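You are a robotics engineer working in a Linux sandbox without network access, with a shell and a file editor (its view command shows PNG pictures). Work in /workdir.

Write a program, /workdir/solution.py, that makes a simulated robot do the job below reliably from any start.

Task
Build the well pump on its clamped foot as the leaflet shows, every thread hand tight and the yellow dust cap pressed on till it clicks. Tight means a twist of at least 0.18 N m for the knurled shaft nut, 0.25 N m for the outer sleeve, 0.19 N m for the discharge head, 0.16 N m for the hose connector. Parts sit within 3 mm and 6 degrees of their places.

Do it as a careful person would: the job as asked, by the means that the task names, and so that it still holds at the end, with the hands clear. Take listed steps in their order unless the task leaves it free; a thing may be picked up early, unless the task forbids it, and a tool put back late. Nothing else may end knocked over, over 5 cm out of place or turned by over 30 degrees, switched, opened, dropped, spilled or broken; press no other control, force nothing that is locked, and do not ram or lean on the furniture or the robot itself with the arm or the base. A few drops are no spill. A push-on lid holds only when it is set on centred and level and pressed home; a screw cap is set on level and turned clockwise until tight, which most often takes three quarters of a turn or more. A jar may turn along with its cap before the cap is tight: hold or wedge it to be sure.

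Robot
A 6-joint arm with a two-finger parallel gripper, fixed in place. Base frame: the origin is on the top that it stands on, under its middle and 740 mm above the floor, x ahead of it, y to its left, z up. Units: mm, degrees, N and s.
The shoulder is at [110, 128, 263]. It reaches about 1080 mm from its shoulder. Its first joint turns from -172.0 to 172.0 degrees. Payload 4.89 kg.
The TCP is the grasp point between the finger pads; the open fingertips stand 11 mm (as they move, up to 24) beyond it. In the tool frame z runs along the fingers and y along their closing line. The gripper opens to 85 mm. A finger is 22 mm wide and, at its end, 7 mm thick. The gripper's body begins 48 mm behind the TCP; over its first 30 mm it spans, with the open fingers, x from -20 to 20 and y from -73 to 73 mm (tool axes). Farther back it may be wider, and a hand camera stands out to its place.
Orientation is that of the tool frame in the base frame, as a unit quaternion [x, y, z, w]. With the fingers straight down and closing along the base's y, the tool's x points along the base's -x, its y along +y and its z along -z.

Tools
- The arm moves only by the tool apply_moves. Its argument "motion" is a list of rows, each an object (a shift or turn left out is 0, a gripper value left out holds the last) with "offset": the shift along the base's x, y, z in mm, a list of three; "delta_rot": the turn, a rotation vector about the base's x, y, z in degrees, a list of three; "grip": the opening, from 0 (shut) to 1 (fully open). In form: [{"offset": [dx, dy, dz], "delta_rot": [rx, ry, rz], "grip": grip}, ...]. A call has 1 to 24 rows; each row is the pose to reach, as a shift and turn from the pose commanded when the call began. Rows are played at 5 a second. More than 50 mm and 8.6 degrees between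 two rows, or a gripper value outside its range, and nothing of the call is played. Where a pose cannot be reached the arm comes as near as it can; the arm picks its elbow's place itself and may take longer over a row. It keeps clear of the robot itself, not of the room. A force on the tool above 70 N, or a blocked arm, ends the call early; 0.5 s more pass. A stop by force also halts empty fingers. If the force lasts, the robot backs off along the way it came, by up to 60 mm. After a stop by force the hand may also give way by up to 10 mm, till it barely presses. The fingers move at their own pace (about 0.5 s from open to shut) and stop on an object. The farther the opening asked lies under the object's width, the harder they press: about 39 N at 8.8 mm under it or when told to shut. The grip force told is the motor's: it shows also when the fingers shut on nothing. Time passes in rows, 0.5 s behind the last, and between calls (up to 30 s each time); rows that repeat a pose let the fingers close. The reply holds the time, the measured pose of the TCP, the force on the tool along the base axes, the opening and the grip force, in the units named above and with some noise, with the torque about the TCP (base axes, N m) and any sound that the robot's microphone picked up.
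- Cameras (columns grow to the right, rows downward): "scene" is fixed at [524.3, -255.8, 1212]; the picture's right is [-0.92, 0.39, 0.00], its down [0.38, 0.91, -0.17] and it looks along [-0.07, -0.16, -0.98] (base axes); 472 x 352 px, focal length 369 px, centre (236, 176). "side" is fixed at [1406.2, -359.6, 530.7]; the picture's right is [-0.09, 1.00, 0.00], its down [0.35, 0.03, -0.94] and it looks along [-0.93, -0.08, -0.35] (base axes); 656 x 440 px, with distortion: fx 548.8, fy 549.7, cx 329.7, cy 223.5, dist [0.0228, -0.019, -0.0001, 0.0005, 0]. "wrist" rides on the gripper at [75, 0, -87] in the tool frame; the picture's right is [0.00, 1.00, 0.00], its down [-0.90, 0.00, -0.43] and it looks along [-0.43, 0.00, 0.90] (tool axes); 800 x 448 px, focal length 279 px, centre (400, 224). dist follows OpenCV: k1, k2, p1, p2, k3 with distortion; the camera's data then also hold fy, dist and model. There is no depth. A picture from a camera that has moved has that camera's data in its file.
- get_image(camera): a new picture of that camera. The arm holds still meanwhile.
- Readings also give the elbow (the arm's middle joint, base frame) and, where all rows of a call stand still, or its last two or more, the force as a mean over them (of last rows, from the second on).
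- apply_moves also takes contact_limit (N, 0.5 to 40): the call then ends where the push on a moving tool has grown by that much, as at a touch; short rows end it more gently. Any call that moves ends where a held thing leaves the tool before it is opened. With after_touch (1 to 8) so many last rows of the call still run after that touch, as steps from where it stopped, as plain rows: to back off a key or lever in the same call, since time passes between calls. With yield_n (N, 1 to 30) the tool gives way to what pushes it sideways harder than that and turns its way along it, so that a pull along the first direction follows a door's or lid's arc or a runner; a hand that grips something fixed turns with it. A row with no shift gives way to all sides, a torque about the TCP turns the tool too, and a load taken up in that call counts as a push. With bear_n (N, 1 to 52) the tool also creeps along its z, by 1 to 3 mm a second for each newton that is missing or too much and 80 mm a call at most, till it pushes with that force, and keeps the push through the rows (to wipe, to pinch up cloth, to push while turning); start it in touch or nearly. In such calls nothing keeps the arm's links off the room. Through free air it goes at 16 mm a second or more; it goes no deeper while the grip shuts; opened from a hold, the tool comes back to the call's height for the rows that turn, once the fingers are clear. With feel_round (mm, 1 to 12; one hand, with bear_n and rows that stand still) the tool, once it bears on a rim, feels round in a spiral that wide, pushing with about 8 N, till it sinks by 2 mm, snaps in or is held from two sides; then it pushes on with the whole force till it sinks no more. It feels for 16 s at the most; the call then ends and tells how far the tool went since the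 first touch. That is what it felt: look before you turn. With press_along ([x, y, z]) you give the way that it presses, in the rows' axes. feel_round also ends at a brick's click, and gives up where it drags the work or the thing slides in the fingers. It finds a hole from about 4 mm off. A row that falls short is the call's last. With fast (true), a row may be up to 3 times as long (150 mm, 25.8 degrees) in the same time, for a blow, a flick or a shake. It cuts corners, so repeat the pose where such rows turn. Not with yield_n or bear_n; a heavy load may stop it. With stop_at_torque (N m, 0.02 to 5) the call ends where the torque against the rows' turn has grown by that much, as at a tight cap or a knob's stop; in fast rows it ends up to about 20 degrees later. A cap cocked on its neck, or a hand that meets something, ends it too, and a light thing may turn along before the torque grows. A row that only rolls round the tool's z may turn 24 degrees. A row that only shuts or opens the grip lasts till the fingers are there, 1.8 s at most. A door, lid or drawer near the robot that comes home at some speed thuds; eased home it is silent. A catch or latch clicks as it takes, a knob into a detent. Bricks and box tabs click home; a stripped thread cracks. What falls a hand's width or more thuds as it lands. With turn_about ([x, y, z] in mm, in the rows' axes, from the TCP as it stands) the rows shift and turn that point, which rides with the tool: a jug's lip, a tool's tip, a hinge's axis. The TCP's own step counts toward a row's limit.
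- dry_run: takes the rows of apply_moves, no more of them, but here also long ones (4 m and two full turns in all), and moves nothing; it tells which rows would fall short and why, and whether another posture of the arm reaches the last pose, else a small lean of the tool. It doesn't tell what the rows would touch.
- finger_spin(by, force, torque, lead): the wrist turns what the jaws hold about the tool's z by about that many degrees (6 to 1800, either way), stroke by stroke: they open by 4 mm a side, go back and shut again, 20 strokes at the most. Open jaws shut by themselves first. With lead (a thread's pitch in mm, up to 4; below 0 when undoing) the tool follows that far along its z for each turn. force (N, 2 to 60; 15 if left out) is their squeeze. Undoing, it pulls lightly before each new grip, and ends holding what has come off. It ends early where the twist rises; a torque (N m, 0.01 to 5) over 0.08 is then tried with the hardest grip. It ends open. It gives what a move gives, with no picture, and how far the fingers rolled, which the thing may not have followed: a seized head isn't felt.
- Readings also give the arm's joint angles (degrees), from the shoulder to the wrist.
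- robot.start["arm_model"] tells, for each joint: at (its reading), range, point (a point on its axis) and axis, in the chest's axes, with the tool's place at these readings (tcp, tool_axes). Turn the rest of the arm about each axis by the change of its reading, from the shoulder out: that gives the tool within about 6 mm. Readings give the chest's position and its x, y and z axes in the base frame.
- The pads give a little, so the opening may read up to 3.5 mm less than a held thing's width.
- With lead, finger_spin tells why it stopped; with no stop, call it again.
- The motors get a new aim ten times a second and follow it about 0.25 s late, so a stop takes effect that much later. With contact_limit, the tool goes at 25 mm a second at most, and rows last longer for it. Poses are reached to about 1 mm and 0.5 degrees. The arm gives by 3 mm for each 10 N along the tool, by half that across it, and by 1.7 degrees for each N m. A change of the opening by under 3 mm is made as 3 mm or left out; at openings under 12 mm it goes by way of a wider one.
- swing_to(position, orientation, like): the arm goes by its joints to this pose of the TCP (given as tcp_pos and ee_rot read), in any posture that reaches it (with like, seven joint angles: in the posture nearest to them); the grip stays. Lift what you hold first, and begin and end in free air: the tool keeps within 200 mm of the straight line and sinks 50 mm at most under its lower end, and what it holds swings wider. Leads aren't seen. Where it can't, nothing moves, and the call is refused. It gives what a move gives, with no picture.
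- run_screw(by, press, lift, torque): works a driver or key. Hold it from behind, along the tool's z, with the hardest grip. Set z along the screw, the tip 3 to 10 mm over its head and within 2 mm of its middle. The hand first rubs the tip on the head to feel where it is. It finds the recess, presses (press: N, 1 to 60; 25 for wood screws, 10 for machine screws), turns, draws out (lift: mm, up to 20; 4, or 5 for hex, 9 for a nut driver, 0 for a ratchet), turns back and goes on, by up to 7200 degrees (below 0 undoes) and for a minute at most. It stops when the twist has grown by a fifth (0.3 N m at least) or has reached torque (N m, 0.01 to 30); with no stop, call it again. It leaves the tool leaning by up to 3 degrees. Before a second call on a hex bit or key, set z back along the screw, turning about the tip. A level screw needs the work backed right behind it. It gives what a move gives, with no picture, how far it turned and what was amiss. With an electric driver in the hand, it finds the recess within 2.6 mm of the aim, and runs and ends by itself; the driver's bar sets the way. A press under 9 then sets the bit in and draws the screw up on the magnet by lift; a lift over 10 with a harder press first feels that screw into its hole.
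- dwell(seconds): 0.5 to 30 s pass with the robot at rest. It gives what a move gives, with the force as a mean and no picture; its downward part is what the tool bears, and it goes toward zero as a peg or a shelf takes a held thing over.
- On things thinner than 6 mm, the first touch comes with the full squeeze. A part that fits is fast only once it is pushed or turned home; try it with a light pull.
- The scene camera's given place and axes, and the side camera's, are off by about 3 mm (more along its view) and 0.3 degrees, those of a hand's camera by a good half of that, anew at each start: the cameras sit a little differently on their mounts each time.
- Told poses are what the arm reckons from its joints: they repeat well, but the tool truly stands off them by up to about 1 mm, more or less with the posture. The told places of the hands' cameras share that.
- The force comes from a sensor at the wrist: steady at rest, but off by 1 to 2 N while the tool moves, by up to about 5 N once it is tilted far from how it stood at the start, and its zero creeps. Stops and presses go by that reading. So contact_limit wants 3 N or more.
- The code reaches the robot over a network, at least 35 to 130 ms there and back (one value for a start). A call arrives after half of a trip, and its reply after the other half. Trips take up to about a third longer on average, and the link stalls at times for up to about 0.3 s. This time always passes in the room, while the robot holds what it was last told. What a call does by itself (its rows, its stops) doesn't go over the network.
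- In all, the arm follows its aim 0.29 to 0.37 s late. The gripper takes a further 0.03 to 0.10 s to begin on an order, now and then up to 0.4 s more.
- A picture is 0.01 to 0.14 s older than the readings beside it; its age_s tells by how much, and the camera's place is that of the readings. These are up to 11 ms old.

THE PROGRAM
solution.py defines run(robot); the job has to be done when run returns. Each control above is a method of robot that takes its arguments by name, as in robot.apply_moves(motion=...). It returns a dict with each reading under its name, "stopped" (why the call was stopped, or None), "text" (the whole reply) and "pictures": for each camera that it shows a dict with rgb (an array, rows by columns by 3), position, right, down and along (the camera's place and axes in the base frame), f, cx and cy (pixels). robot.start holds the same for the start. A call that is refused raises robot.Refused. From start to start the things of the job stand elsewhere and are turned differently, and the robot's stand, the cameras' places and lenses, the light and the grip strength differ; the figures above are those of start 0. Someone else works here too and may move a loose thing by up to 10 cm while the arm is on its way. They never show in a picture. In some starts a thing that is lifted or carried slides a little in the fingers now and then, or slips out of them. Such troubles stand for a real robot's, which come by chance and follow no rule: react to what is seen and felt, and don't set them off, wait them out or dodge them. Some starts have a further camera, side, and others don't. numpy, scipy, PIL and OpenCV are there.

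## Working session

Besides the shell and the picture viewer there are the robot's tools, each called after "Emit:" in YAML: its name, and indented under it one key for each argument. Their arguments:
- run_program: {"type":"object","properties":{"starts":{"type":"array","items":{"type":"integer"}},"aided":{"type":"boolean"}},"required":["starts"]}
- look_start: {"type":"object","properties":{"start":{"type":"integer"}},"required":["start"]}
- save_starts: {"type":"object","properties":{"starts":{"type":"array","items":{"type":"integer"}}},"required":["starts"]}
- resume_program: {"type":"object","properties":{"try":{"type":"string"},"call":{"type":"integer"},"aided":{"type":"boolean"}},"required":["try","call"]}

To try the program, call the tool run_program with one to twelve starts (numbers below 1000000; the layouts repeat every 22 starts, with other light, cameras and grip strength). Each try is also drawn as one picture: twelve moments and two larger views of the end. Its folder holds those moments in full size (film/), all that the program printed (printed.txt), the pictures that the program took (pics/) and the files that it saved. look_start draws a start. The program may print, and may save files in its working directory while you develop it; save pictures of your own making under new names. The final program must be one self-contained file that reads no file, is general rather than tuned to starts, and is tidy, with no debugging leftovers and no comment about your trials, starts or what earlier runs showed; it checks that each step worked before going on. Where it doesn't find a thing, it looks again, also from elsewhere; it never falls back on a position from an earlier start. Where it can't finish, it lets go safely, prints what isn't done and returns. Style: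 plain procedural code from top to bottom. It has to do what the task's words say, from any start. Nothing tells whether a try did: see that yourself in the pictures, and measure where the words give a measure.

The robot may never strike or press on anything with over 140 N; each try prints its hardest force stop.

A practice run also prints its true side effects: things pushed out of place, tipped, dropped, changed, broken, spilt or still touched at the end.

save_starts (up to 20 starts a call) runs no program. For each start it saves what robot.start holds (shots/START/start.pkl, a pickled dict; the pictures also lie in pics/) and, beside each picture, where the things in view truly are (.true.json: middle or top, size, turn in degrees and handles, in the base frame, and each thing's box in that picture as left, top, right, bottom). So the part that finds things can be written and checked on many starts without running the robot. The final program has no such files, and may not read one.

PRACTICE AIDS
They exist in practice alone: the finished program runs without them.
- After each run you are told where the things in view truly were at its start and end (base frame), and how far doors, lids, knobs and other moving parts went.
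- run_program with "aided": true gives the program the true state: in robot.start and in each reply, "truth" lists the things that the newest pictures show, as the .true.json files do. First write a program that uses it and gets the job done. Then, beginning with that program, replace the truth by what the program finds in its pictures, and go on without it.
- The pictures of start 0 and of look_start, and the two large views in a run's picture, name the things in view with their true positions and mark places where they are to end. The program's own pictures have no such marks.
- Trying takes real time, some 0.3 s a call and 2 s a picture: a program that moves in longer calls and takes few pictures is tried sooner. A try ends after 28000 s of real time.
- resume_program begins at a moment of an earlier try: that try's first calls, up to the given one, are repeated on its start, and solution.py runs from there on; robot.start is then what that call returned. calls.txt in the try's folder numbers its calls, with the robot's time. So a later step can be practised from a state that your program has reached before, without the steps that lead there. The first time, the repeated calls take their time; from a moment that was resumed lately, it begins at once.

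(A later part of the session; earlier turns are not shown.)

View /workdir/tmp/a.png

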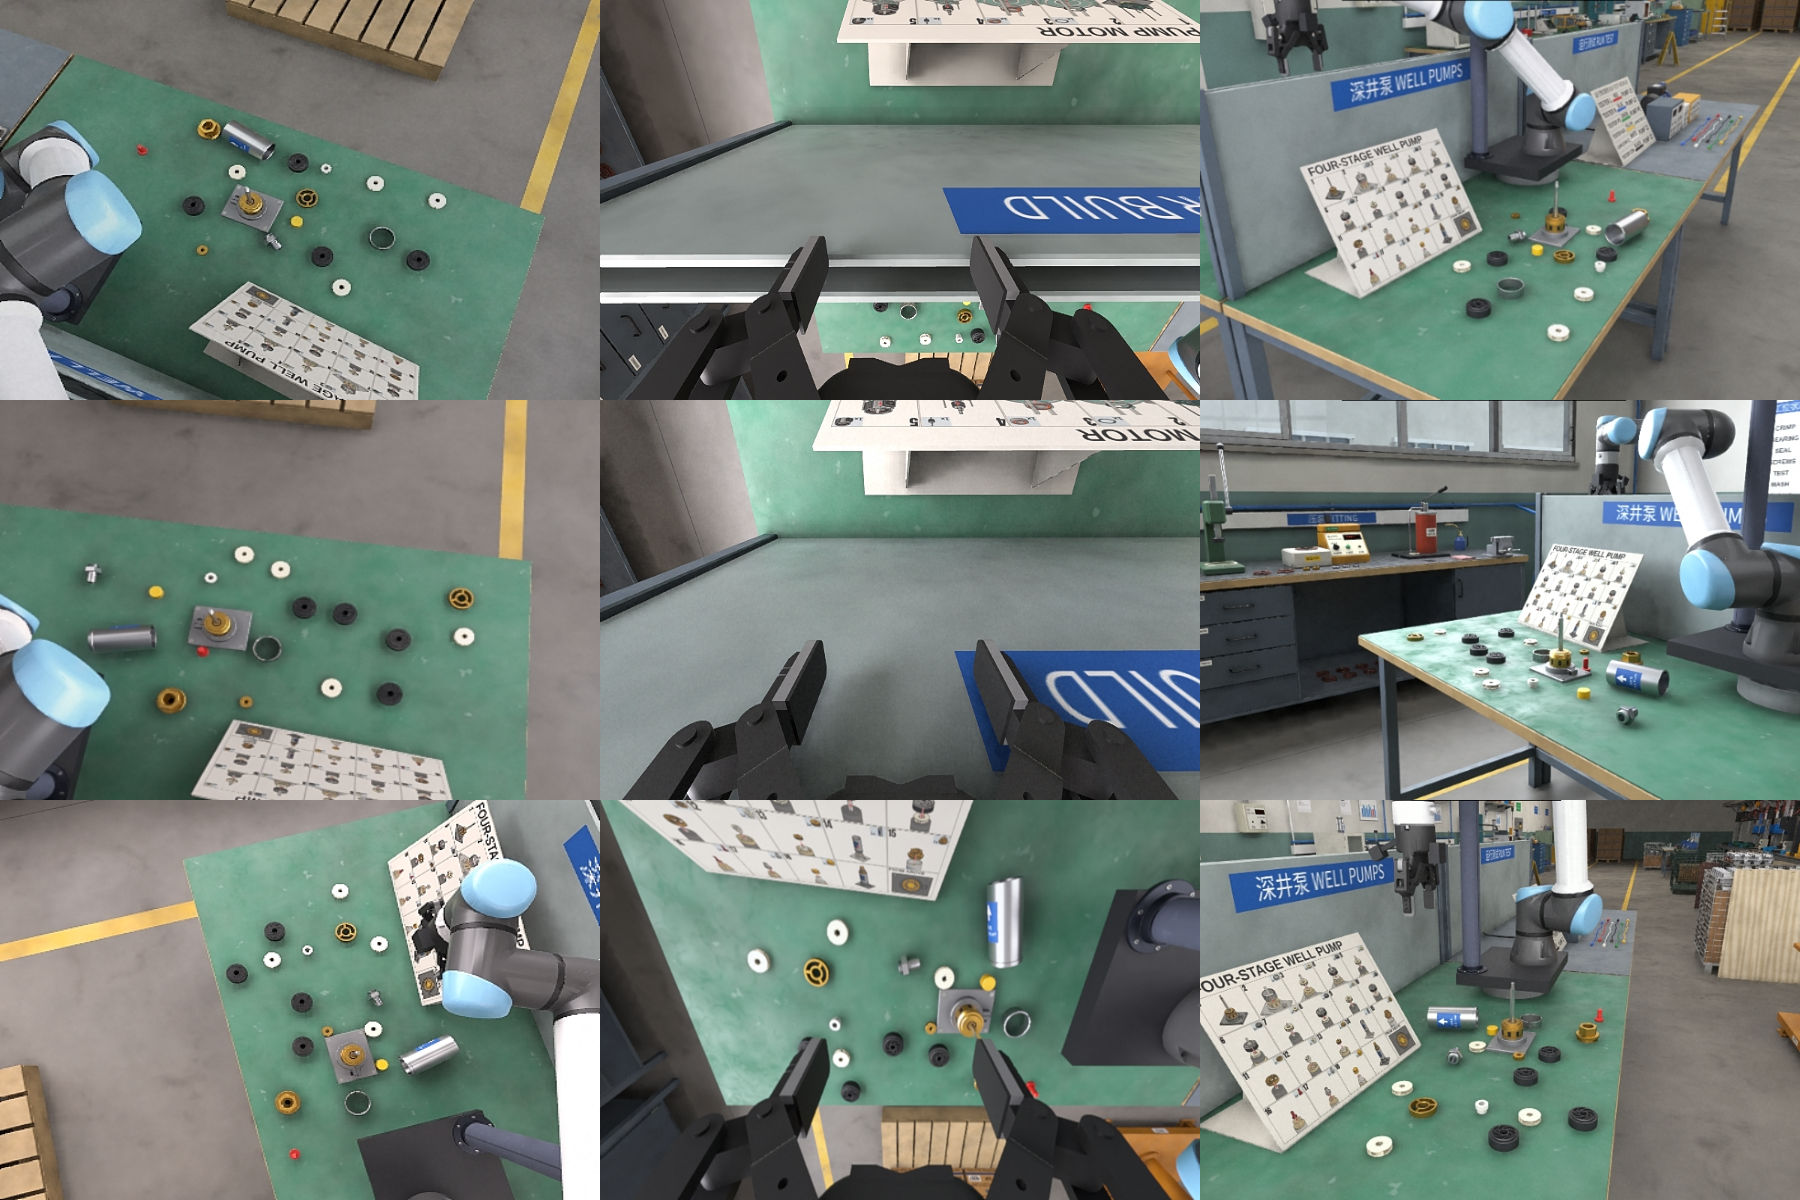

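```bash
cd /workdir && ls && ls src ex tmp | head -120 && cat mk && cat tb.py && cat src/00_head.py src/05_kinds.py src/10_geom.py
```

```text
ex
mk
pics
pr
runs
shots
solution.py
src
start0
tb.py
tmp
ex:
base.py
dbg.py
e2.py
res.py
run1.py
stack.py
vis.py

src:
00_head.py
05_kinds.py
10_geom.py
20_room.py
30_move.py
40_see.py
42_bench.py
50_grasp.py

tmp:
a.png
b.png
g.py
k3.npy
o.txt
scene_0.png
scene_1.png
side0.png
t.py
tab.py
#!/bin/bash
cat src/00_head.py src/05_kinds.py src/10_geom.py src/20_room.py src/30_move.py src/50_grasp.py ex/dbg.py ex/vis.py ex/e2.py - > solution.py
import json,pickle,numpy as np,cv2,glob,os
from scipy.spatial.transform import Rotation as Rot
def loadpic(path):
    p=json.load(open(path[:-4]+'.json'))
    for k in ('position','right','down','along'): p[k]=np.array(p[k],float)
    p['rgb']=cv2.imread(path)[:,:,::-1].copy()
    return p
def start(i): return pickle.load(open(f'/workdir/shots/{i}/start.pkl','rb'))
def truth(i):
    th={}
    for c in ('scene','side','wrist'):
        try: t=json.load(open(f'/workdir/shots/{i}/pics/000_{c}.true.json'))['things']
        except Exception as e: continue
        for x in t: th[(x['name'],tuple(x['centre']))]=x
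    return list(th.values())
def ray(p,u,v):
    x=(u-p['cx'])/p['f']; y=(v-p['cy'])/p.get('fy',p['f'])
    d=p['right']*x+p['down']*y+p['along']
    return d/np.linalg.norm(d)
def onz(p,u,v,z):
    d=ray(p,u,v); return p['position']+d*(z-p['position'][2])/d[2]
def proj(p,X):
    d=np.asarray(X,float)-p['position']; z=d@p['along']
    return np.stack([p['cx']+p['f']*(d@p['right'])/z,p['cy']+p.get('fy',p['f'])*(d@p['down'])/z],-1)
def tri(obs):
    A=np.zeros((3,3));b=np.zeros(3)
    for p,u,v in obs:
        d=ray(p,u,v);M=np.eye(3)-np.outer(d,d);A+=M;b+=M@p['position']
    return np.linalg.solve(A,b)
def save(name,rgb): cv2.imwrite('/workdir/tmp/'+name+'.png',np.ascontiguousarray(rgb[:,:,::-1]))
def tile(ims,cols):
    h=max(i.shape[0] for i in ims);w=max(i.shape[1] for i in ims)
    rows=(len(ims)+cols-1)//cols
    m=np.zeros((rows*h,cols*w,3),np.uint8)
    for k,i in enumerate(ims): m[k//cols*h:k//cols*h+i.shape[0],k%cols*w:k%cols*w+i.shape[1]]=i
    return m
def ortho(p,c,z,half,res=0.2):
    n=int(round(half/res)); g=np.arange(-n,n+1)*res
    X,Y=np.meshgrid(c[0]+g,c[1]-g)
    uv=proj(p,np.stack([X,Y,np.full_like(X,z)],-1)).astype(np.float32)
    return cv2.remap(p['rgb'],uv[...,0],uv[...,1],cv2.INTER_CUBIC)
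def gain(i,k=1.4): return np.clip(i*float(k),0,255).astype(np.uint8)
def up(i,k): return cv2.resize(i,None,fx=k,fy=k,interpolation=cv2.INTER_CUBIC)
def pics(run,cam='wrist'):
    d=sorted(glob.glob(f'/workdir/runs/{run:03d}_*'))[0]
    return [loadpic(f) for f in sorted(glob.glob(d+f'/pics/*{cam}.png'))]
from scipy.optimize import least_squares
from scipy import ndimage as ndi
def corrected(p,k):
    M=np.stack([p['right'],p['down'],p['along']],1)
    q=dict(p); q['position']=p['position']+M@k[:3]
    M2=M@Rot.from_rotvec(np.radians(k[3:6])).as_matrix()
    q['right'],q['down'],q['along']=M2.T
    return q
def onzs(p,uv,z):
    uv=np.asarray(uv,float)
    d=p['right']*((uv[...,:1]-p['cx'])/p['f'])+p['down']*((uv[...,1:]-p['cy'])/p.get('fy',p['f']))+p['along']
    return p['position']+d*((z-p['position'][2])/d[...,2:])
def redges(p,c,z,r,w,sign,n=72,minstep=15):
    a=np.arange(n)*2*np.pi/n; s=np.arange(-w,w+.01,.1)
    X=np.stack([c[0]+np.outer(np.cos(a),r+s),c[1]+np.outer(np.sin(a),r+s),np.full((n,len(s)),z)],-1)
    uv=proj(p,X).astype(np.float32)
    I=cv2.remap(p['rgb'].astype(np.float32),uv[...,0],uv[...,1],cv2.INTER_LINEAR)
    g=ndi.gaussian_filter1d(I,3,axis=1,order=1)*10
    g=np.linalg.norm(g,axis=2) if sign==0 else sign*g.mean(2)
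    k=g[:,1:-1].argmax(1)+1; i=np.arange(n)
    ok=(g[i,k]>minstep)&(k>1)&(k<len(s)-2)
    return uv[i,k][ok]
def circfit(P,c0,r=None,fs=.15):
    f=lambda x:np.linalg.norm(P[:,:2]-x[:2],axis=1)-(x[2] if r is None else r)
    x0=list(c0[:2])+([np.median(np.linalg.norm(P[:,:2]-c0[:2],axis=1))] if r is None else [])
    o=least_squares(f,x0,loss='cauchy',f_scale=fs)
    return o.x,f(o.x)
def drawcirc(img,p,c,z,r,k,off,col=(255,0,255),n=90):
    a=np.arange(n)*2*np.pi/n
    uv=proj(p,np.stack([c[0]+r*np.cos(a),c[1]+r*np.sin(a),np.full(n,z)],-1))
    uv=(uv-off+.5)*k-.5
    for q in uv: cv2.circle(img,(int(round(q[0])),int(round(q[1]))),1,col,-1)
def front(p,c,z0,z1,half,res=0.1,grid=5):
    d=np.array(c[:2])-p['position'][:2]; d/=np.linalg.norm(d); t=np.array([d[1],-d[0]])
    g=np.arange(-half,half+1e-6,res); z=np.arange(z1,z0-1e-6,-res)
    G,Z=np.meshgrid(g,z)
    uv=proj(p,np.stack([c[0]+G*t[0],c[1]+G*t[1],Z],-1)).astype(np.float32)
    im=gain(cv2.remap(p['rgb'],uv[...,0],uv[...,1],cv2.INTER_CUBIC))
    for zz in np.arange(np.ceil(z0/grid)*grid,z1+.1,grid):
        y=int(round((z1-zz)/res)); im[y:y+1,::6]=(255,0,255); cv2.putText(im,'%d'%zz,(2,y-2),0,.45,(255,255,0))
    for xx in np.arange(-(half//grid)*grid,half+.1,grid):
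        x=int(round((xx+half)/res)); im[::6,x:x+1]=(255,0,255)
    return im
def top(p,c,z,half,res=0.1,grid=5):
    im=gain(ortho(p,c,z,half,res))
    for xx in np.arange(-(half//grid)*grid,half+.1,grid):
        x=int(round((xx+half)/res)); im[::6,x:x+1]=(255,0,255); im[x:x+1,::6]=(255,0,255)
    return im
"""Build the four-stage well pump on its clamped foot, in the order of the leaflet.

Lengths are in mm, angles in degrees, forces in N and twists in N m; all places are in the base frame.
A pose is a pair (position, rotation matrix). A part's pose has its origin at the middle of the part's
lower end and its z along the part's axis.
"""
from types import SimpleNamespace

import cv2
import numpy as np
from scipy import ndimage
from scipy.optimize import least_squares
from scipy.spatial.transform import Rotation

UP = np.array([0.0, 0.0, 1.0])


def kind(name, outline, grip, **more):
    return SimpleNamespace(name=name, outline=outline, grip=grip, height=max(s[2] for s in outline), **more)

RING = kind("strainer ring", [(29, 0, 22)], (58, 6))
IMPELLER = kind("stage impeller", [(20, 0, 10.5)], (40, 1.5))
BOWL = kind("diffuser bowl", [(25.5, 0, 20)], (51, 3))
SPIDER = kind("bearing spider", [(25.5, 0, 12)], (51, 1.5))
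BUSH = kind("shaft bush", [(12, 0, 18)], (24, 11))
NUT = kind("knurled shaft nut", [(13, 0, 10)], (26, 1.5))
SLEEVE = kind("outer sleeve", [(30, 0, 124)], (58, 96), side_grip=(58, 72, 14))
HEAD = kind("discharge head", [(29, 0, 15), (23.5, 15, 35)], (41, 18))
POPPET = kind("valve poppet", [(12, 0, 6), (6, 6, 33)], (12, 22))
CONNECTOR = kind("hose connector", [(13, 0, 9), (18.5, 9, 19), (11.5, 19, 43)], (22, 22), side_grip=(22, 31, 8))
CAP = kind("dust cap", [(14, 0, 18)], (28, 4))

# ---------------------------------------------------------------- poses

def unit(v):
    return np.asarray(v, float) / np.linalg.norm(v)


def heading(angle):
    return np.array([np.cos(np.radians(angle)), np.sin(np.radians(angle)), 0.0])


def bearing(v):
    return np.degrees(np.arctan2(v[1], v[0]))


def wrap(angle, period=360.0):
    return (angle + period / 2) % period - period / 2


def turn(vector):
    return Rotation.from_rotvec(vector, degrees=True).as_matrix()


def turn_between(start, end):
    return Rotation.from_matrix(end @ start.T).as_rotvec(degrees=True)


def hand_rotation(yaw, lean=0.0):
    """Fingers down, the camera looking toward yaw. A negative lean brings the camera over the fingertips."""
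    return turn(UP * yaw) @ turn([0, 180 - lean, 0])


def frame_along(axis):
    """A rotation whose z is this axis."""
    side = np.cross(UP, axis)
    side = unit(side) if np.linalg.norm(side) > 1e-6 else np.array([0.0, 1.0, 0.0])
    return np.column_stack([np.cross(side, axis), side, axis])


def compose(a, b):
    return a[0] + a[1] @ b[0], a[1] @ b[1]


def inverse(a):
    return -a[1].T @ a[0], a[1].T


def shifted(pose, shift):
    return pose[0] + np.asarray(shift, float), pose[1]


def line_between(start, end, step, step_angle):
    """Poses on the straight way from start (left out) to end."""
    shift, spin = end[0] - start[0], turn_between(start[1], end[1])
    count = int(max(1, np.ceil(np.linalg.norm(shift) / step), np.ceil(np.linalg.norm(spin) / step_angle)))
    return [(start[0] + shift * k / count, turn(spin * k / count) @ start[1]) for k in range(1, count + 1)]


# ---------------------------------------------------------------- the arm

SHOULDER = np.array([60.0, 0.0, 263.0])
UPPER_ARM, FOREARM, WRIST_LINK, WRIST_ASIDE, HAND_LENGTH = 425.0, 392.0, 100.0, 134.0, 242.0
JOINT_LOW = np.array([-165.0, -90.0, 12.0, -60.0, 20.0, -170.0])
JOINT_HIGH = np.array([165.0, 105.0, 158.0, 267.0, 160.0, 170.0])


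def arm_joints(pose):
    """The six joint angles for a tool pose in the arm's usual posture, or None where it is out of reach."""
    place, axes = pose
    wrist = place - HAND_LENGTH * axes[:, 2] - SHOULDER
    radius = np.hypot(wrist[0], wrist[1])
    if radius < WRIST_ASIDE + 30:
        return None
    pan = bearing(wrist) - np.degrees(np.arcsin(WRIST_ASIDE / radius))
    ahead, left = heading(pan), heading(pan + 90)
    link = unit(np.cross(axes[:, 2], left))
    reach = wrist - WRIST_LINK * link
    out, rise = reach @ ahead, reach[2]
    cos_elbow = (out ** 2 + rise ** 2 - UPPER_ARM ** 2 - FOREARM ** 2) / (2 * UPPER_ARM * FOREARM)
    if abs(cos_elbow) > 1:
        return None
    elbow = np.arccos(cos_elbow)
    lift = np.arctan2(out, rise) - np.arctan2(FOREARM * np.sin(elbow), UPPER_ARM + FOREARM * cos_elbow)
    pitch = np.degrees(lift + elbow + np.arctan2(link[2], link @ ahead))
    joints = np.array([pan, np.degrees(lift), np.degrees(elbow), pitch, np.degrees(np.arccos(axes[:, 2] @ left)),
                       np.degrees(np.arctan2(link @ axes[:, 1], -link @ axes[:, 0]))])
    return joints if np.all((joints > JOINT_LOW) & (joints < JOINT_HIGH)) else None


def arm_chain(joints):
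    """The tool's pose at these joint angles, and the arm's links as (end, end, radius)."""
    pan, lift, elbow, pitch, yaw, roll = joints
    ahead, left = heading(pan), heading(pan + 90)

    def leaning(angle):
        return np.sin(np.radians(angle)) * ahead + np.cos(np.radians(angle)) * UP

    knee = SHOULDER + UPPER_ARM * leaning(lift)
    end = knee + FOREARM * leaning(lift + elbow)
    link = leaning(lift + elbow - pitch + 90)
    wrist = end + WRIST_ASIDE * left + WRIST_LINK * link
    z = np.cos(np.radians(yaw)) * left + np.sin(np.radians(yaw)) * np.cross(left, link)
    x = turn(z * roll) @ -link
    links = [(SHOULDER + 138 * left, knee + 138 * left, 62), (knee, end, 52), (end, end + WRIST_ASIDE * left, 48),
             (wrist - (WRIST_LINK + 15) * link, wrist, 46), (wrist - 15 * z, wrist + 110 * z, 44)]
    return (wrist + HAND_LENGTH * z, np.column_stack([x, np.cross(z, x), z])), links


def fingertip(gap):
    """How far the fingertips stand beyond the TCP at this opening."""
    return min(23.7, np.sqrt(57.5 ** 2 - (gap / 2 - 5.5) ** 2) - 33.1)
```

```bash
cd /workdir && cat src/20_room.py src/30_move.py src/50_grasp.py
```

```text
# ---------------------------------------------------------------- what the arm must keep clear of

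def cylinder(pose, radius, low, high):
    return compose(pose, (UP * (low + high) / 2, np.eye(3))), np.array([radius, (high - low) / 2])


def box(pose, low, high):
    low, high = np.array(low, float), np.array(high, float)
    return compose(pose, ((low + high) / 2, np.eye(3))), (high - low) / 2


def standing_at(x, y, yaw=0.0):
    return np.array([x, y, 0.0]), turn(UP * yaw)


ROBOT_STAND = [box(standing_at(0, 0), (-122, -224, 74), (162, 224, 116)), cylinder(standing_at(60, 0), 112, 0, 80),
               cylinder(standing_at(60, 0), 78, 0, 345), cylinder(standing_at(-79, -174), 27, 100, 1500)]


def distance_to(points, solid):
    (centre, axes), half = solid
    local = np.abs((points - centre) @ axes)
    if len(half) == 2:
        local = np.column_stack([np.hypot(local[:, 0], local[:, 1]), local[:, 2]])
    beyond = local - half
    return np.linalg.norm(np.maximum(beyond, 0), axis=1) + np.minimum(beyond.max(axis=1), 0)


def clearance(balls, solids):
    """The least gap between any ball (x, y, z, radius) and any solid."""
    return min([np.min(distance_to(balls[:, :3], solid) - balls[:, 3]) for solid in solids], default=1000.0)


def moved_balls(balls, pose):
    return np.column_stack([pose[0] + balls[:, :3] @ pose[1].T, balls[:, 3]])


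def ball_row(start, end, radius):
    count = int(np.linalg.norm(np.subtract(end, start)) / (0.8 * radius)) + 2
    return np.column_stack([np.linspace(start, end, count), np.full(count, radius)])


def hand_balls(gap):
    """The gripper and its camera at this opening, as balls in the tool frame."""
    tip, side = fingertip(gap), gap / 2
    rows = [ball_row((0, 0, -104), (0, 0, -135), 38), ball_row((-34, 0, -97), (-34, 0, -120), 25),
            ball_row((40, 0, -118), (70, 0, -108), 11), ball_row((80, 0, -98), (82, 0, -104), 20)]
    for y in (-1, 1):
        rows.append(ball_row((0, 0, -75), (0, y * 32, -82), 20))
        for x in (-1, 1):
            rows += [ball_row((x * 8, y * (side + 3.5), tip - 3), (x * 8, y * (side + 3.5), tip - 36), 3.6),
                     ball_row((x * 7, y * (side + 7), tip - 27), (x * 7, y * (side + 24), tip - 50), 7),
                     ball_row((x * 7, y * (side + 24), tip - 50), (x * 7, y * (54 + gap / 9), -64 - gap / 4), 9),
                     ball_row((x * 13, y * (side + 7), tip - 44), (x * 13, y * 13, -77), 7)]
    return np.vstack(rows)


def part_solids(part):
    return [cylinder(part.pose, *section) for section in part.kind.outline]


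def part_balls(kind):
    """A part's outline as points in its own frame."""
    rim = np.array([heading(angle) for angle in range(0, 360, 30)])
    points = [rim * radius + UP * z for radius, low, high in kind.outline
              for z in np.linspace(low, high, 2 + int((high - low) / 15))]
    return np.column_stack([np.vstack(points), np.zeros(12 * len(points))])


def fixed_solids(cell):
    solids = ROBOT_STAND + cell.scenery
    if cell.foot is not None:
        solids = solids + [box(cell.foot, (-62, -47, 0), (62, 47, 10)), box(cell.foot, (30, -14, 0), (54, 14, 23))]
        solids += [cylinder(cell.foot, *section) for section in cell.pump]
    return solids


def all_solids(cell, without=None):
    return fixed_solids(cell) + [solid for part in cell.parts if part is not without for solid in part_solids(part)]


def room_at(pose, balls, solids):
    """How much room the hand (these balls) and the arm have at a tool pose; far below zero where it is out of reach."""
    joints = arm_joints(pose)
    if joints is None:
        return -1000.0
    hand = moved_balls(balls, pose)
    links = [ball_row(*link) for link in arm_chain(joints)[1]]
    arm, wrist = np.vstack(links), np.vstack(links[3:] + [hand])
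    long_links = np.vstack(links[:2])
    gaps = np.linalg.norm(wrist[:, None, :3] - long_links[None, :, :3], axis=2) - wrist[:, 3:] - long_links[:, 3]
    bulky = np.vstack([hand[hand[:, 3] > 8], arm])
    return min(clearance(hand, solids), clearance(np.vstack(links[2:]), solids) - 5,
               clearance(long_links, solids[3:]) - 5, np.min(bulky[:, 2] - bulky[:, 3]), gaps.min() + 10)


# ---------------------------------------------------------------- moving

def note(cell, reply):
    cell.reply = reply
    cell.tool = np.array(reply["tcp_pos"], float), Rotation.from_quat(reply["ee_rot"]).as_matrix()
    cell.force = np.array(reply["contact_force"], float)
    cell.gap = float(reply["finger_gap"])


def play(cell, poses, gap=None, **options):
    """Run the tool through these poses. False if something stopped it."""
    for first in range(0, len(poses), 20):
        chunk = poses[first:first + 20]
        rows = [{"offset": (place - cell.aim[0]).tolist(), "delta_rot": turn_between(cell.aim[1], axes).tolist()}
                for place, axes in chunk]
        if gap is not None:
            rows = [dict(row, grip=float(np.clip(gap / 85, 0, 1))) for row in rows]
        note(cell, cell.robot.apply_moves(motion=rows, **options))
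        log_move(cell, options)  #DBG
        stopped = cell.reply["stopped"]
        cell.aim = cell.tool if stopped or "bear_n" in options else chunk[-1]
        if stopped:
            return False
    return True


def trim_aim(cell):
    """In free air, draw the reckoned commanded pose toward the measured one; the joints' sticking averages out."""
    spin = turn_between(cell.aim[1], cell.tool[1])
    cell.aim = cell.aim[0] + 0.4 * (cell.tool[0] - cell.aim[0]), turn(0.4 * spin) @ cell.aim[1]


def glide(cell, goal, gap=None, step=40):
    """A straight move through free air."""
    arrived = play(cell, line_between(cell.aim, goal, step, 8) + [goal], gap)
    trim_aim(cell)
    return arrived


def feel_toward(cell, goal, limit):
    """A slow straight move that ends at a push of this many newtons. False if it touched something."""
    return play(cell, line_between(cell.aim, goal, 10, 4), contact_limit=limit)


def set_gap(cell, gap):
    play(cell, [cell.aim] * 2, gap)


def carried_balls(gap, held):
    balls = hand_balls(gap)
    return balls if held is None else np.vstack([balls, moved_balls(part_balls(held.kind), held.in_hand)])


def raised(pose, height):
    """The pose lifted to this height, and drawn toward the robot as far as the reach asks."""
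    inward = unit((SHOULDER - pose[0]) * [1, 1, 0])
    for pull in range(0, 300, 20):
        higher = shifted(pose, UP * max(0, height - pose[0][2]) + inward * pull)
        if arm_joints(higher) is not None:
            return higher
    return pose


def swing_between(start, end):
    """Poses on the way from start to end on which every joint turns evenly."""
    first, last = arm_joints(start), arm_joints(end)
    if first is None or last is None:
        return line_between(start, end, 40, 7)
    for count in range(1 + int(np.abs(last - first).max() / 7), 200):
        poses = [start] + [arm_chain(first + (last - first) * k / count)[0] for k in range(1, count)] + [end]
        if all(len(line_between(a, b, 45, 8)) == 1 for a, b in zip(poses, poses[1:])):
            return poses[1:]


def find_route(start, goal, balls, solids):
    """The lowest way from start to goal that keeps well clear of everything, as poses; None if there is none."""
    best, best_room = None, 2.0
    for height in (0, 110, 150, 200, 250, 300, 350, 420):
        leave, arrive = raised(start, height), raised(goal, height)
        across = swing_between(leave, arrive)
        ends = [line_between(start, leave, 40, 8), line_between(arrive, goal, 40, 8)]
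        room = route_room([leave] + across, balls, solids, 25)
        room = min(room, 5 * route_room([start] + ends[0], balls, solids, 5),
                   5 * route_room([arrive] + ends[1], balls, solids, 5))
        if room > best_room + 1:
            best, best_room = (ends[0] if leave[0][2] > start[0][2] else []) + across + ends[1], room
        if room >= 25:
            break
    return best


def route_room(poses, balls, solids, enough):
    """The least room along a way, counted up to enough."""
    room = enough
    for start, end in zip(poses, poses[1:]):
        for pose in line_between(start, end, 20, 5):
            room = min(room, room_at(pose, balls, solids), np.min(moved_balls(balls, pose)[:, 2]) + 5)
            if room < 0:
                return room
    return room


def travel(cell, goal, gap=None):
    """Go to a pose on a planned way. False if the arm didn't get there or lost its load."""
    balls = carried_balls(max(cell.gap, gap or 0), cell.held)
    route = find_route(cell.aim, goal, balls, all_solids(cell, cell.held))
    if route is None:
        log('no route', cell.aim[0], goal[0])  #DBG
        return False
    arrived = play(cell, route, gap)
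    trim_aim(cell)
    return arrived and np.linalg.norm(cell.tool[0] - goal[0]) < 8


# ---------------------------------------------------------------- choosing a grasp

def is_lying(part):
    return abs(part.pose[1][2, 2]) < 0.7


def grasp_pose(part, yaw, lean):
    """The tool's pose for gripping a part, and the part's width there."""
    axes = hand_rotation(yaw, lean)
    if is_lying(part):
        width, along, depth = part.kind.side_grip
        middle = part.pose[0] + part.pose[1][:, 2] * along
        return (middle - axes[:, 2] * (fingertip(width) - depth), axes), width
    width, low = part.kind.grip
    side = 1 if lean <= 0 else -1
    corner = part.pose[0] + UP * low + heading(yaw) * side * 11 * np.cos(np.radians(2 * lean))
    return (corner - axes @ [-11 * side, 0, fingertip(width)], axes), width


def grasp_options(cell, part, leans, yaws):
    """The grasps of a part that have room, best first."""
    solids = all_solids(cell, part)
    options = []
    for lean in leans:
        for yaw in yaws:
            pose, width = grasp_pose(part, yaw, lean)
            gap = min(85, width + 14)
            in_hand = compose(inverse(pose), part.pose)
            balls = np.vstack([hand_balls(gap), moved_balls(part_balls(part.kind), in_hand)])
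            room = room_at(pose, hand_balls(gap), solids)
            if room < 3:
                continue
            for back in (UP, -pose[1][:, 2]):
                above = shifted(pose, back * 45 / back[2] ** 0.5)
                way = [room_at(step, balls, solids) for step in line_between(pose, above, 12, 8)]
                if min(way) >= 3:
                    roll = abs(arm_joints(pose)[5])
                    score = min(room, *way, 20) - roll / 40
                    options.append(SimpleNamespace(pose=pose, above=above, width=width, gap=gap, yaw=yaw, lean=lean,
                                                   in_hand=in_hand, score=score))
                    break
    return sorted(options, key=lambda option: -option.score)
```

```bash
cd /workdir && cat src/40_see.py src/42_bench.py ex/dbg.py ex/vis.py tmp/t.py
```

```text
# ---------------------------------------------------------------- pictures

MAT_COLOUR = np.array([66.0, 116.0, 90.0])


def as_view(picture):
    """A picture with its camera's pose, its colours balanced on the bench's green mat."""
    axes = np.column_stack([picture["right"], picture["down"], picture["along"]]).astype(float)
    rgb = np.asarray(picture["rgb"], np.float32)
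    red, green, blue = cv2.split(cv2.blur(rgb, (3, 3)) + 4)
    greenish = (green > 1.2 * red) & (green > 1.05 * blue) & (green > 40)
    mat = np.median(rgb[greenish], axis=0) if greenish.mean() > 0.02 else MAT_COLOUR
    told = np.array(picture["position"], float), axes
    return SimpleNamespace(rgb=(rgb * (MAT_COLOUR / mat)).astype(np.float32), told=told, camera=told,
                           focal=np.array([picture["f"], picture.get("fy", picture["f"])], float),
                           centre=np.array([picture["cx"], picture["cy"]], float))


def project(view, points):
    local = (points - view.camera[0]) @ view.camera[1]
    return view.centre + view.focal * local[..., :2] / np.maximum(local[..., 2:], 1.0)


def sight_lines(view, pixels):
    flat = (np.asarray(pixels, float) - view.centre) / view.focal
    return np.concatenate([flat, np.ones_like(flat[..., :1])], axis=-1) @ view.camera[1].T


def on_level(view, pixels, height):
    """Where these pixels lie on the level plane at this height."""
    lines = sight_lines(view, pixels)
    return view.camera[0] + lines * (height - view.camera[0][2]) / np.minimum(lines[..., 2:], -0.05)


def sample(view, image, points):
    """An image's values where these points show; zero outside the picture."""
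    pixels = project(view, points).astype(np.float32).reshape(-1, 2)
    rows = np.resize(pixels, (len(pixels) // 1024 + 1, 1024, 2))
    values = cv2.remap(image, rows, None, cv2.INTER_LINEAR).reshape((-1,) + image.shape[2:])
    return values[:len(pixels)].reshape(points.shape[:-1] + image.shape[2:])


def ramp(value, low, high):
    return np.clip((value - low) / (high - low), 0, 1)


def colours(rgb):
    """How well each pixel fits each of the job's colours, from 0 to 1."""
    red, green, blue = np.moveaxis(rgb + 6, -1, 0)
    cool, warm, light = np.log(green / red), np.log(green / blue), (red + green + blue) / 3
    plain = ramp(np.abs(cool), 0.32, 0.2) * ramp(np.abs(warm), 0.35, 0.22)
    return {"mat": ramp(cool, 0.17, 0.33) * ramp(warm, 0.03, 0.12) * ramp(green, 30, 45),
            "white": plain * ramp(light, 150, 185),
            "paper": plain * ramp(light, 110, 150),
            "dark": ramp(cool, 0.35, 0.2) * ramp(light, 85, 65) * ramp(warm, 0.45, 0.3),
            "steel": plain * ramp(light, 60, 80),
            "brass": ramp(cool, 0.0, -0.1) * ramp(cool, -0.9, -0.7) * ramp(warm, 0.3, 0.45),
            "red": ramp(cool, -0.55, -0.8) * ramp(warm, 0.45, 0.3)}


def tints(view):
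    if not hasattr(view, "tints"):
        view.tints = colours(cv2.GaussianBlur(view.rgb, (0, 0), 0.6))
    return view.tints


def grid(*axes):
    return np.stack(np.meshgrid(*axes, indexing="ij"), axis=-1).reshape(-1, len(axes)).astype(float)


def placed(points, spots):
    """The points of a model at each of many spots (x, y, yaw) on the bench."""
    cos, sin = np.cos(np.radians(spots[:, 2:])), np.sin(np.radians(spots[:, 2:]))
    x, y, z = points.T
    return np.stack([spots[:, :1] + cos * x - sin * y, spots[:, 1:2] + sin * x + cos * y, z + 0 * cos], axis=-1)


def best_spot(score, spots, steps):
    """The spot that scores best, refined from the best of these in ever smaller steps, and its score."""
    scores = np.concatenate([score(spots[k:k + 4000]) for k in range(0, len(spots), 4000)])
    nudges = grid(*[(-1, -0.5, 0, 0.5, 1) if step else (0,) for step in steps]) * steps
    for scale in (1, 1, 0.5, 0.25, 0.12):
        spots = spots[np.argmax(scores)] + nudges * scale
        scores = score(spots)
    return spots[np.argmax(scores)], scores.max()

# ---------------------------------------------------------------- the bench and the leaflet

LEAFLET_SIZE, LEAFLET_LEAN = np.array([211.0, 305.0]), 29.0


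def bench_mask(view):
    """The largest stretch of mat in a picture."""
    labels, count = ndimage.label(ndimage.binary_opening(tints(view)["mat"] > 0.6, iterations=2))
    return labels == 1 + np.argmax(np.bincount(labels.ravel(), minlength=2)[1:])


def loose_things(view):
    """Rough places of the patches that the mat surrounds."""
    mat = bench_mask(view)
    labels, count = ndimage.label(ndimage.binary_fill_holes(mat) & (tints(view)["mat"] < 0.2))
    middles = ndimage.center_of_mass(labels > 0, labels, [k for k in range(1, count + 1) if np.sum(labels == k) > 12])
    return on_level(view, np.reshape(middles, (-1, 2))[:, ::-1], 10)


def find_leaflet(views, middle):
    """The pose of the middle of the leaflet's lower edge, with y pointing behind it."""
    half, tall = LEAFLET_SIZE

    def on_sheet(points):
        return np.insert(points, 1, 0, axis=1) @ turn([-LEAFLET_LEAN, 0, 0]).T + UP * 5

    def frame(margin):
        across, up = np.linspace(-half, half, 8) * 0.9, tall * np.array([0.05, 0.15, 0.3, 0.55, 0.85])
        return on_sheet(np.vstack([grid(across, (-margin, tall + margin)), grid((-half - margin, half + margin), up)]))

    inside, around = np.vstack([frame(-9), on_sheet(grid((-130, 0, 130), (70, 150)))]), frame(9)
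    layers = []
    for view in views:
        sheet = cv2.morphologyEx(tints(view)["paper"], cv2.MORPH_CLOSE, np.ones((7, 7)))
        printed = ramp(cv2.blur(sheet - tints(view)["paper"], (21, 21)), 0, 0.08)
        layers.append((view, (sheet * (0.3 + 0.7 * printed) - tints(view)["mat"]).astype(np.float32)))

    def score(spots):
        return sum(sample(view, layer, placed(inside, spots)).mean(axis=1)
                   - 0.8 * sample(view, layer, placed(around, spots)).mean(axis=1) for view, layer in layers)

    spots = grid(np.arange(-640, 641, 20), np.arange(-640, 641, 20), np.arange(0, 360, 7.5))
    behind = -spots[:, 0] * np.sin(np.radians(spots[:, 2])) + spots[:, 1] * np.cos(np.radians(spots[:, 2]))
    facing = (behind > 100) & (behind > 0.5 * np.hypot(spots[:, 0], spots[:, 1]))
    spot, fit = best_spot(score, spots[facing] + [middle[0], middle[1], 0], (20, 20, 6))
    log('leaflet', spot, fit)  #DBG
    return standing_at(*spot)
np.set_printoptions(precision=2,suppress=True,linewidth=200)
VERB=[0]
def log(*a): print(*[round(float(x),2) if isinstance(x,(float,np.floating)) else x for x in a])
def short(s): 
    import re
    return re.sub(r'stopped in row \d+: |; the commanded pose.*','',s or '').replace('the force on the tool changed by as much as was asked','TOUCH')
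def brief(cell,tag=''):
    r=cell.reply
    ex=[l for l in r['text'].split('\n') if l.split(':')[0] not in ('t','tcp_pos','ee_rot','contact_force','ft_torque','finger_gap','finger_force','joint angles','elbow','chest position','chest axes',"joints allow a turn about the tool's z of") and not l.startswith('stopped in')]
    h=getattr(cell,'held',None)
    b='' if h is None or cell.foot is None else 'part %s'%(compose(cell.tool,h.in_hand)[0]-cell.foot[0]).round(1)
    print('  ',tag,'t',r['t'],r['tcp_pos'],b,'F',r['contact_force'],'T',r['ft_torque'],'g',r['finger_gap'],r['finger_force'],short(r['stopped']),ex or '')
def log_move(cell,options):
    if VERB[0] or options or cell.reply['stopped'] or 'sound' in cell.reply['text'] or 'heard' in cell.reply['text']: brief(cell,str(options) if options else '')
import cv2
from scipy.optimize import least_squares
from scipy import ndimage as ndi
def proj(p,X):
    d=np.asarray(X,float)-p['position']; z=d@p['along']
    return np.stack([p['cx']+p['f']*(d@p['right'])/z,p['cy']+p.get('fy',p['f'])*(d@p['down'])/z],-1)
def corrected(p,k):
    M=np.stack([p['right'],p['down'],p['along']],1)
    q=dict(p); q['position']=p['position']+M@k[:3]
    M2=M@Rot.from_rotvec(np.radians(k[3:6])).as_matrix()
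    q['right'],q['down'],q['along']=M2.T
    return q
def onzs(p,uv,z):
    uv=np.asarray(uv,float)
    d=p['right']*((uv[...,:1]-p['cx'])/p['f'])+p['down']*((uv[...,1:]-p['cy'])/p.get('fy',p['f']))+p['along']
    return p['position']+d*((z-p['position'][2])/d[...,2:])
def redges(p,c,z,r,w,sign,n=72,minstep=15):
    a=np.arange(n)*2*np.pi/n; s=np.arange(-w,w+.01,.1)
    X=np.stack([c[0]+np.outer(np.cos(a),r+s),c[1]+np.outer(np.sin(a),r+s),np.full((n,len(s)),z)],-1)
    uv=proj(p,X).astype(np.float32)
    I=cv2.remap(p['rgb'].astype(np.float32),uv[...,0],uv[...,1],cv2.INTER_LINEAR)
    g=ndi.gaussian_filter1d(I,3,axis=1,order=1)*10
    g=np.linalg.norm(g,axis=2) if sign==0 else sign*g.mean(2)
    k=g[:,1:-1].argmax(1)+1; i=np.arange(n)
    ok=(g[i,k]>minstep)&(k>1)&(k<len(s)-2)
    return uv[i,k][ok]
def circfit(P,c0,r=None,fs=.15):
    f=lambda x:np.linalg.norm(P[:,:2]-x[:2],axis=1)-(x[2] if r is None else r)
    x0=list(c0[:2])+([np.median(np.linalg.norm(P[:,:2]-c0[:2],axis=1))] if r is None else [])
    o=least_squares(f,x0,loss='cauchy',f_scale=fs)
    return o.x,f(o.x)
import sys; sys.path.insert(0,'/workdir')
import tb,time
exec(''.join(open('src/'+f).read() for f in ('00_head.py','05_kinds.py','10_geom.py','20_room.py','40_see.py','42_bench.py','../ex/dbg.py')))
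ims=[]
L={}
for i in range(0,40):
    s=tb.start(i); v=as_view(s['pictures']['scene']); w=as_view(s['pictures']['wrist'])
    P=loose_things(v); mid=np.median(P,axis=0); t=time.time()
    print(i,len(P),mid.round(),end=' '); lf=find_leaflet([v,w],mid); L[i]=lf
    g=grid(np.arange(-500,1000,3.),np.arange(450,-650,-3.),(0,)).reshape(500,-1,3).transpose(1,0,2)
    im=np.clip(sample(v,v.rgb,lf[0]+g@lf[1].T),0,255).astype(np.uint8).copy()
    im[150,::3]=(255,0,0); im[150-78,::3]=(255,0,0); im[::3,167-70]=(255,0,0);im[::3,167+70]=(255,0,0)
    ims.append(cv2.resize(im,None,fx=.7,fy=.7,interpolation=cv2.INTER_AREA))
tb.save('a',tb.tile(ims[:25],5))
```

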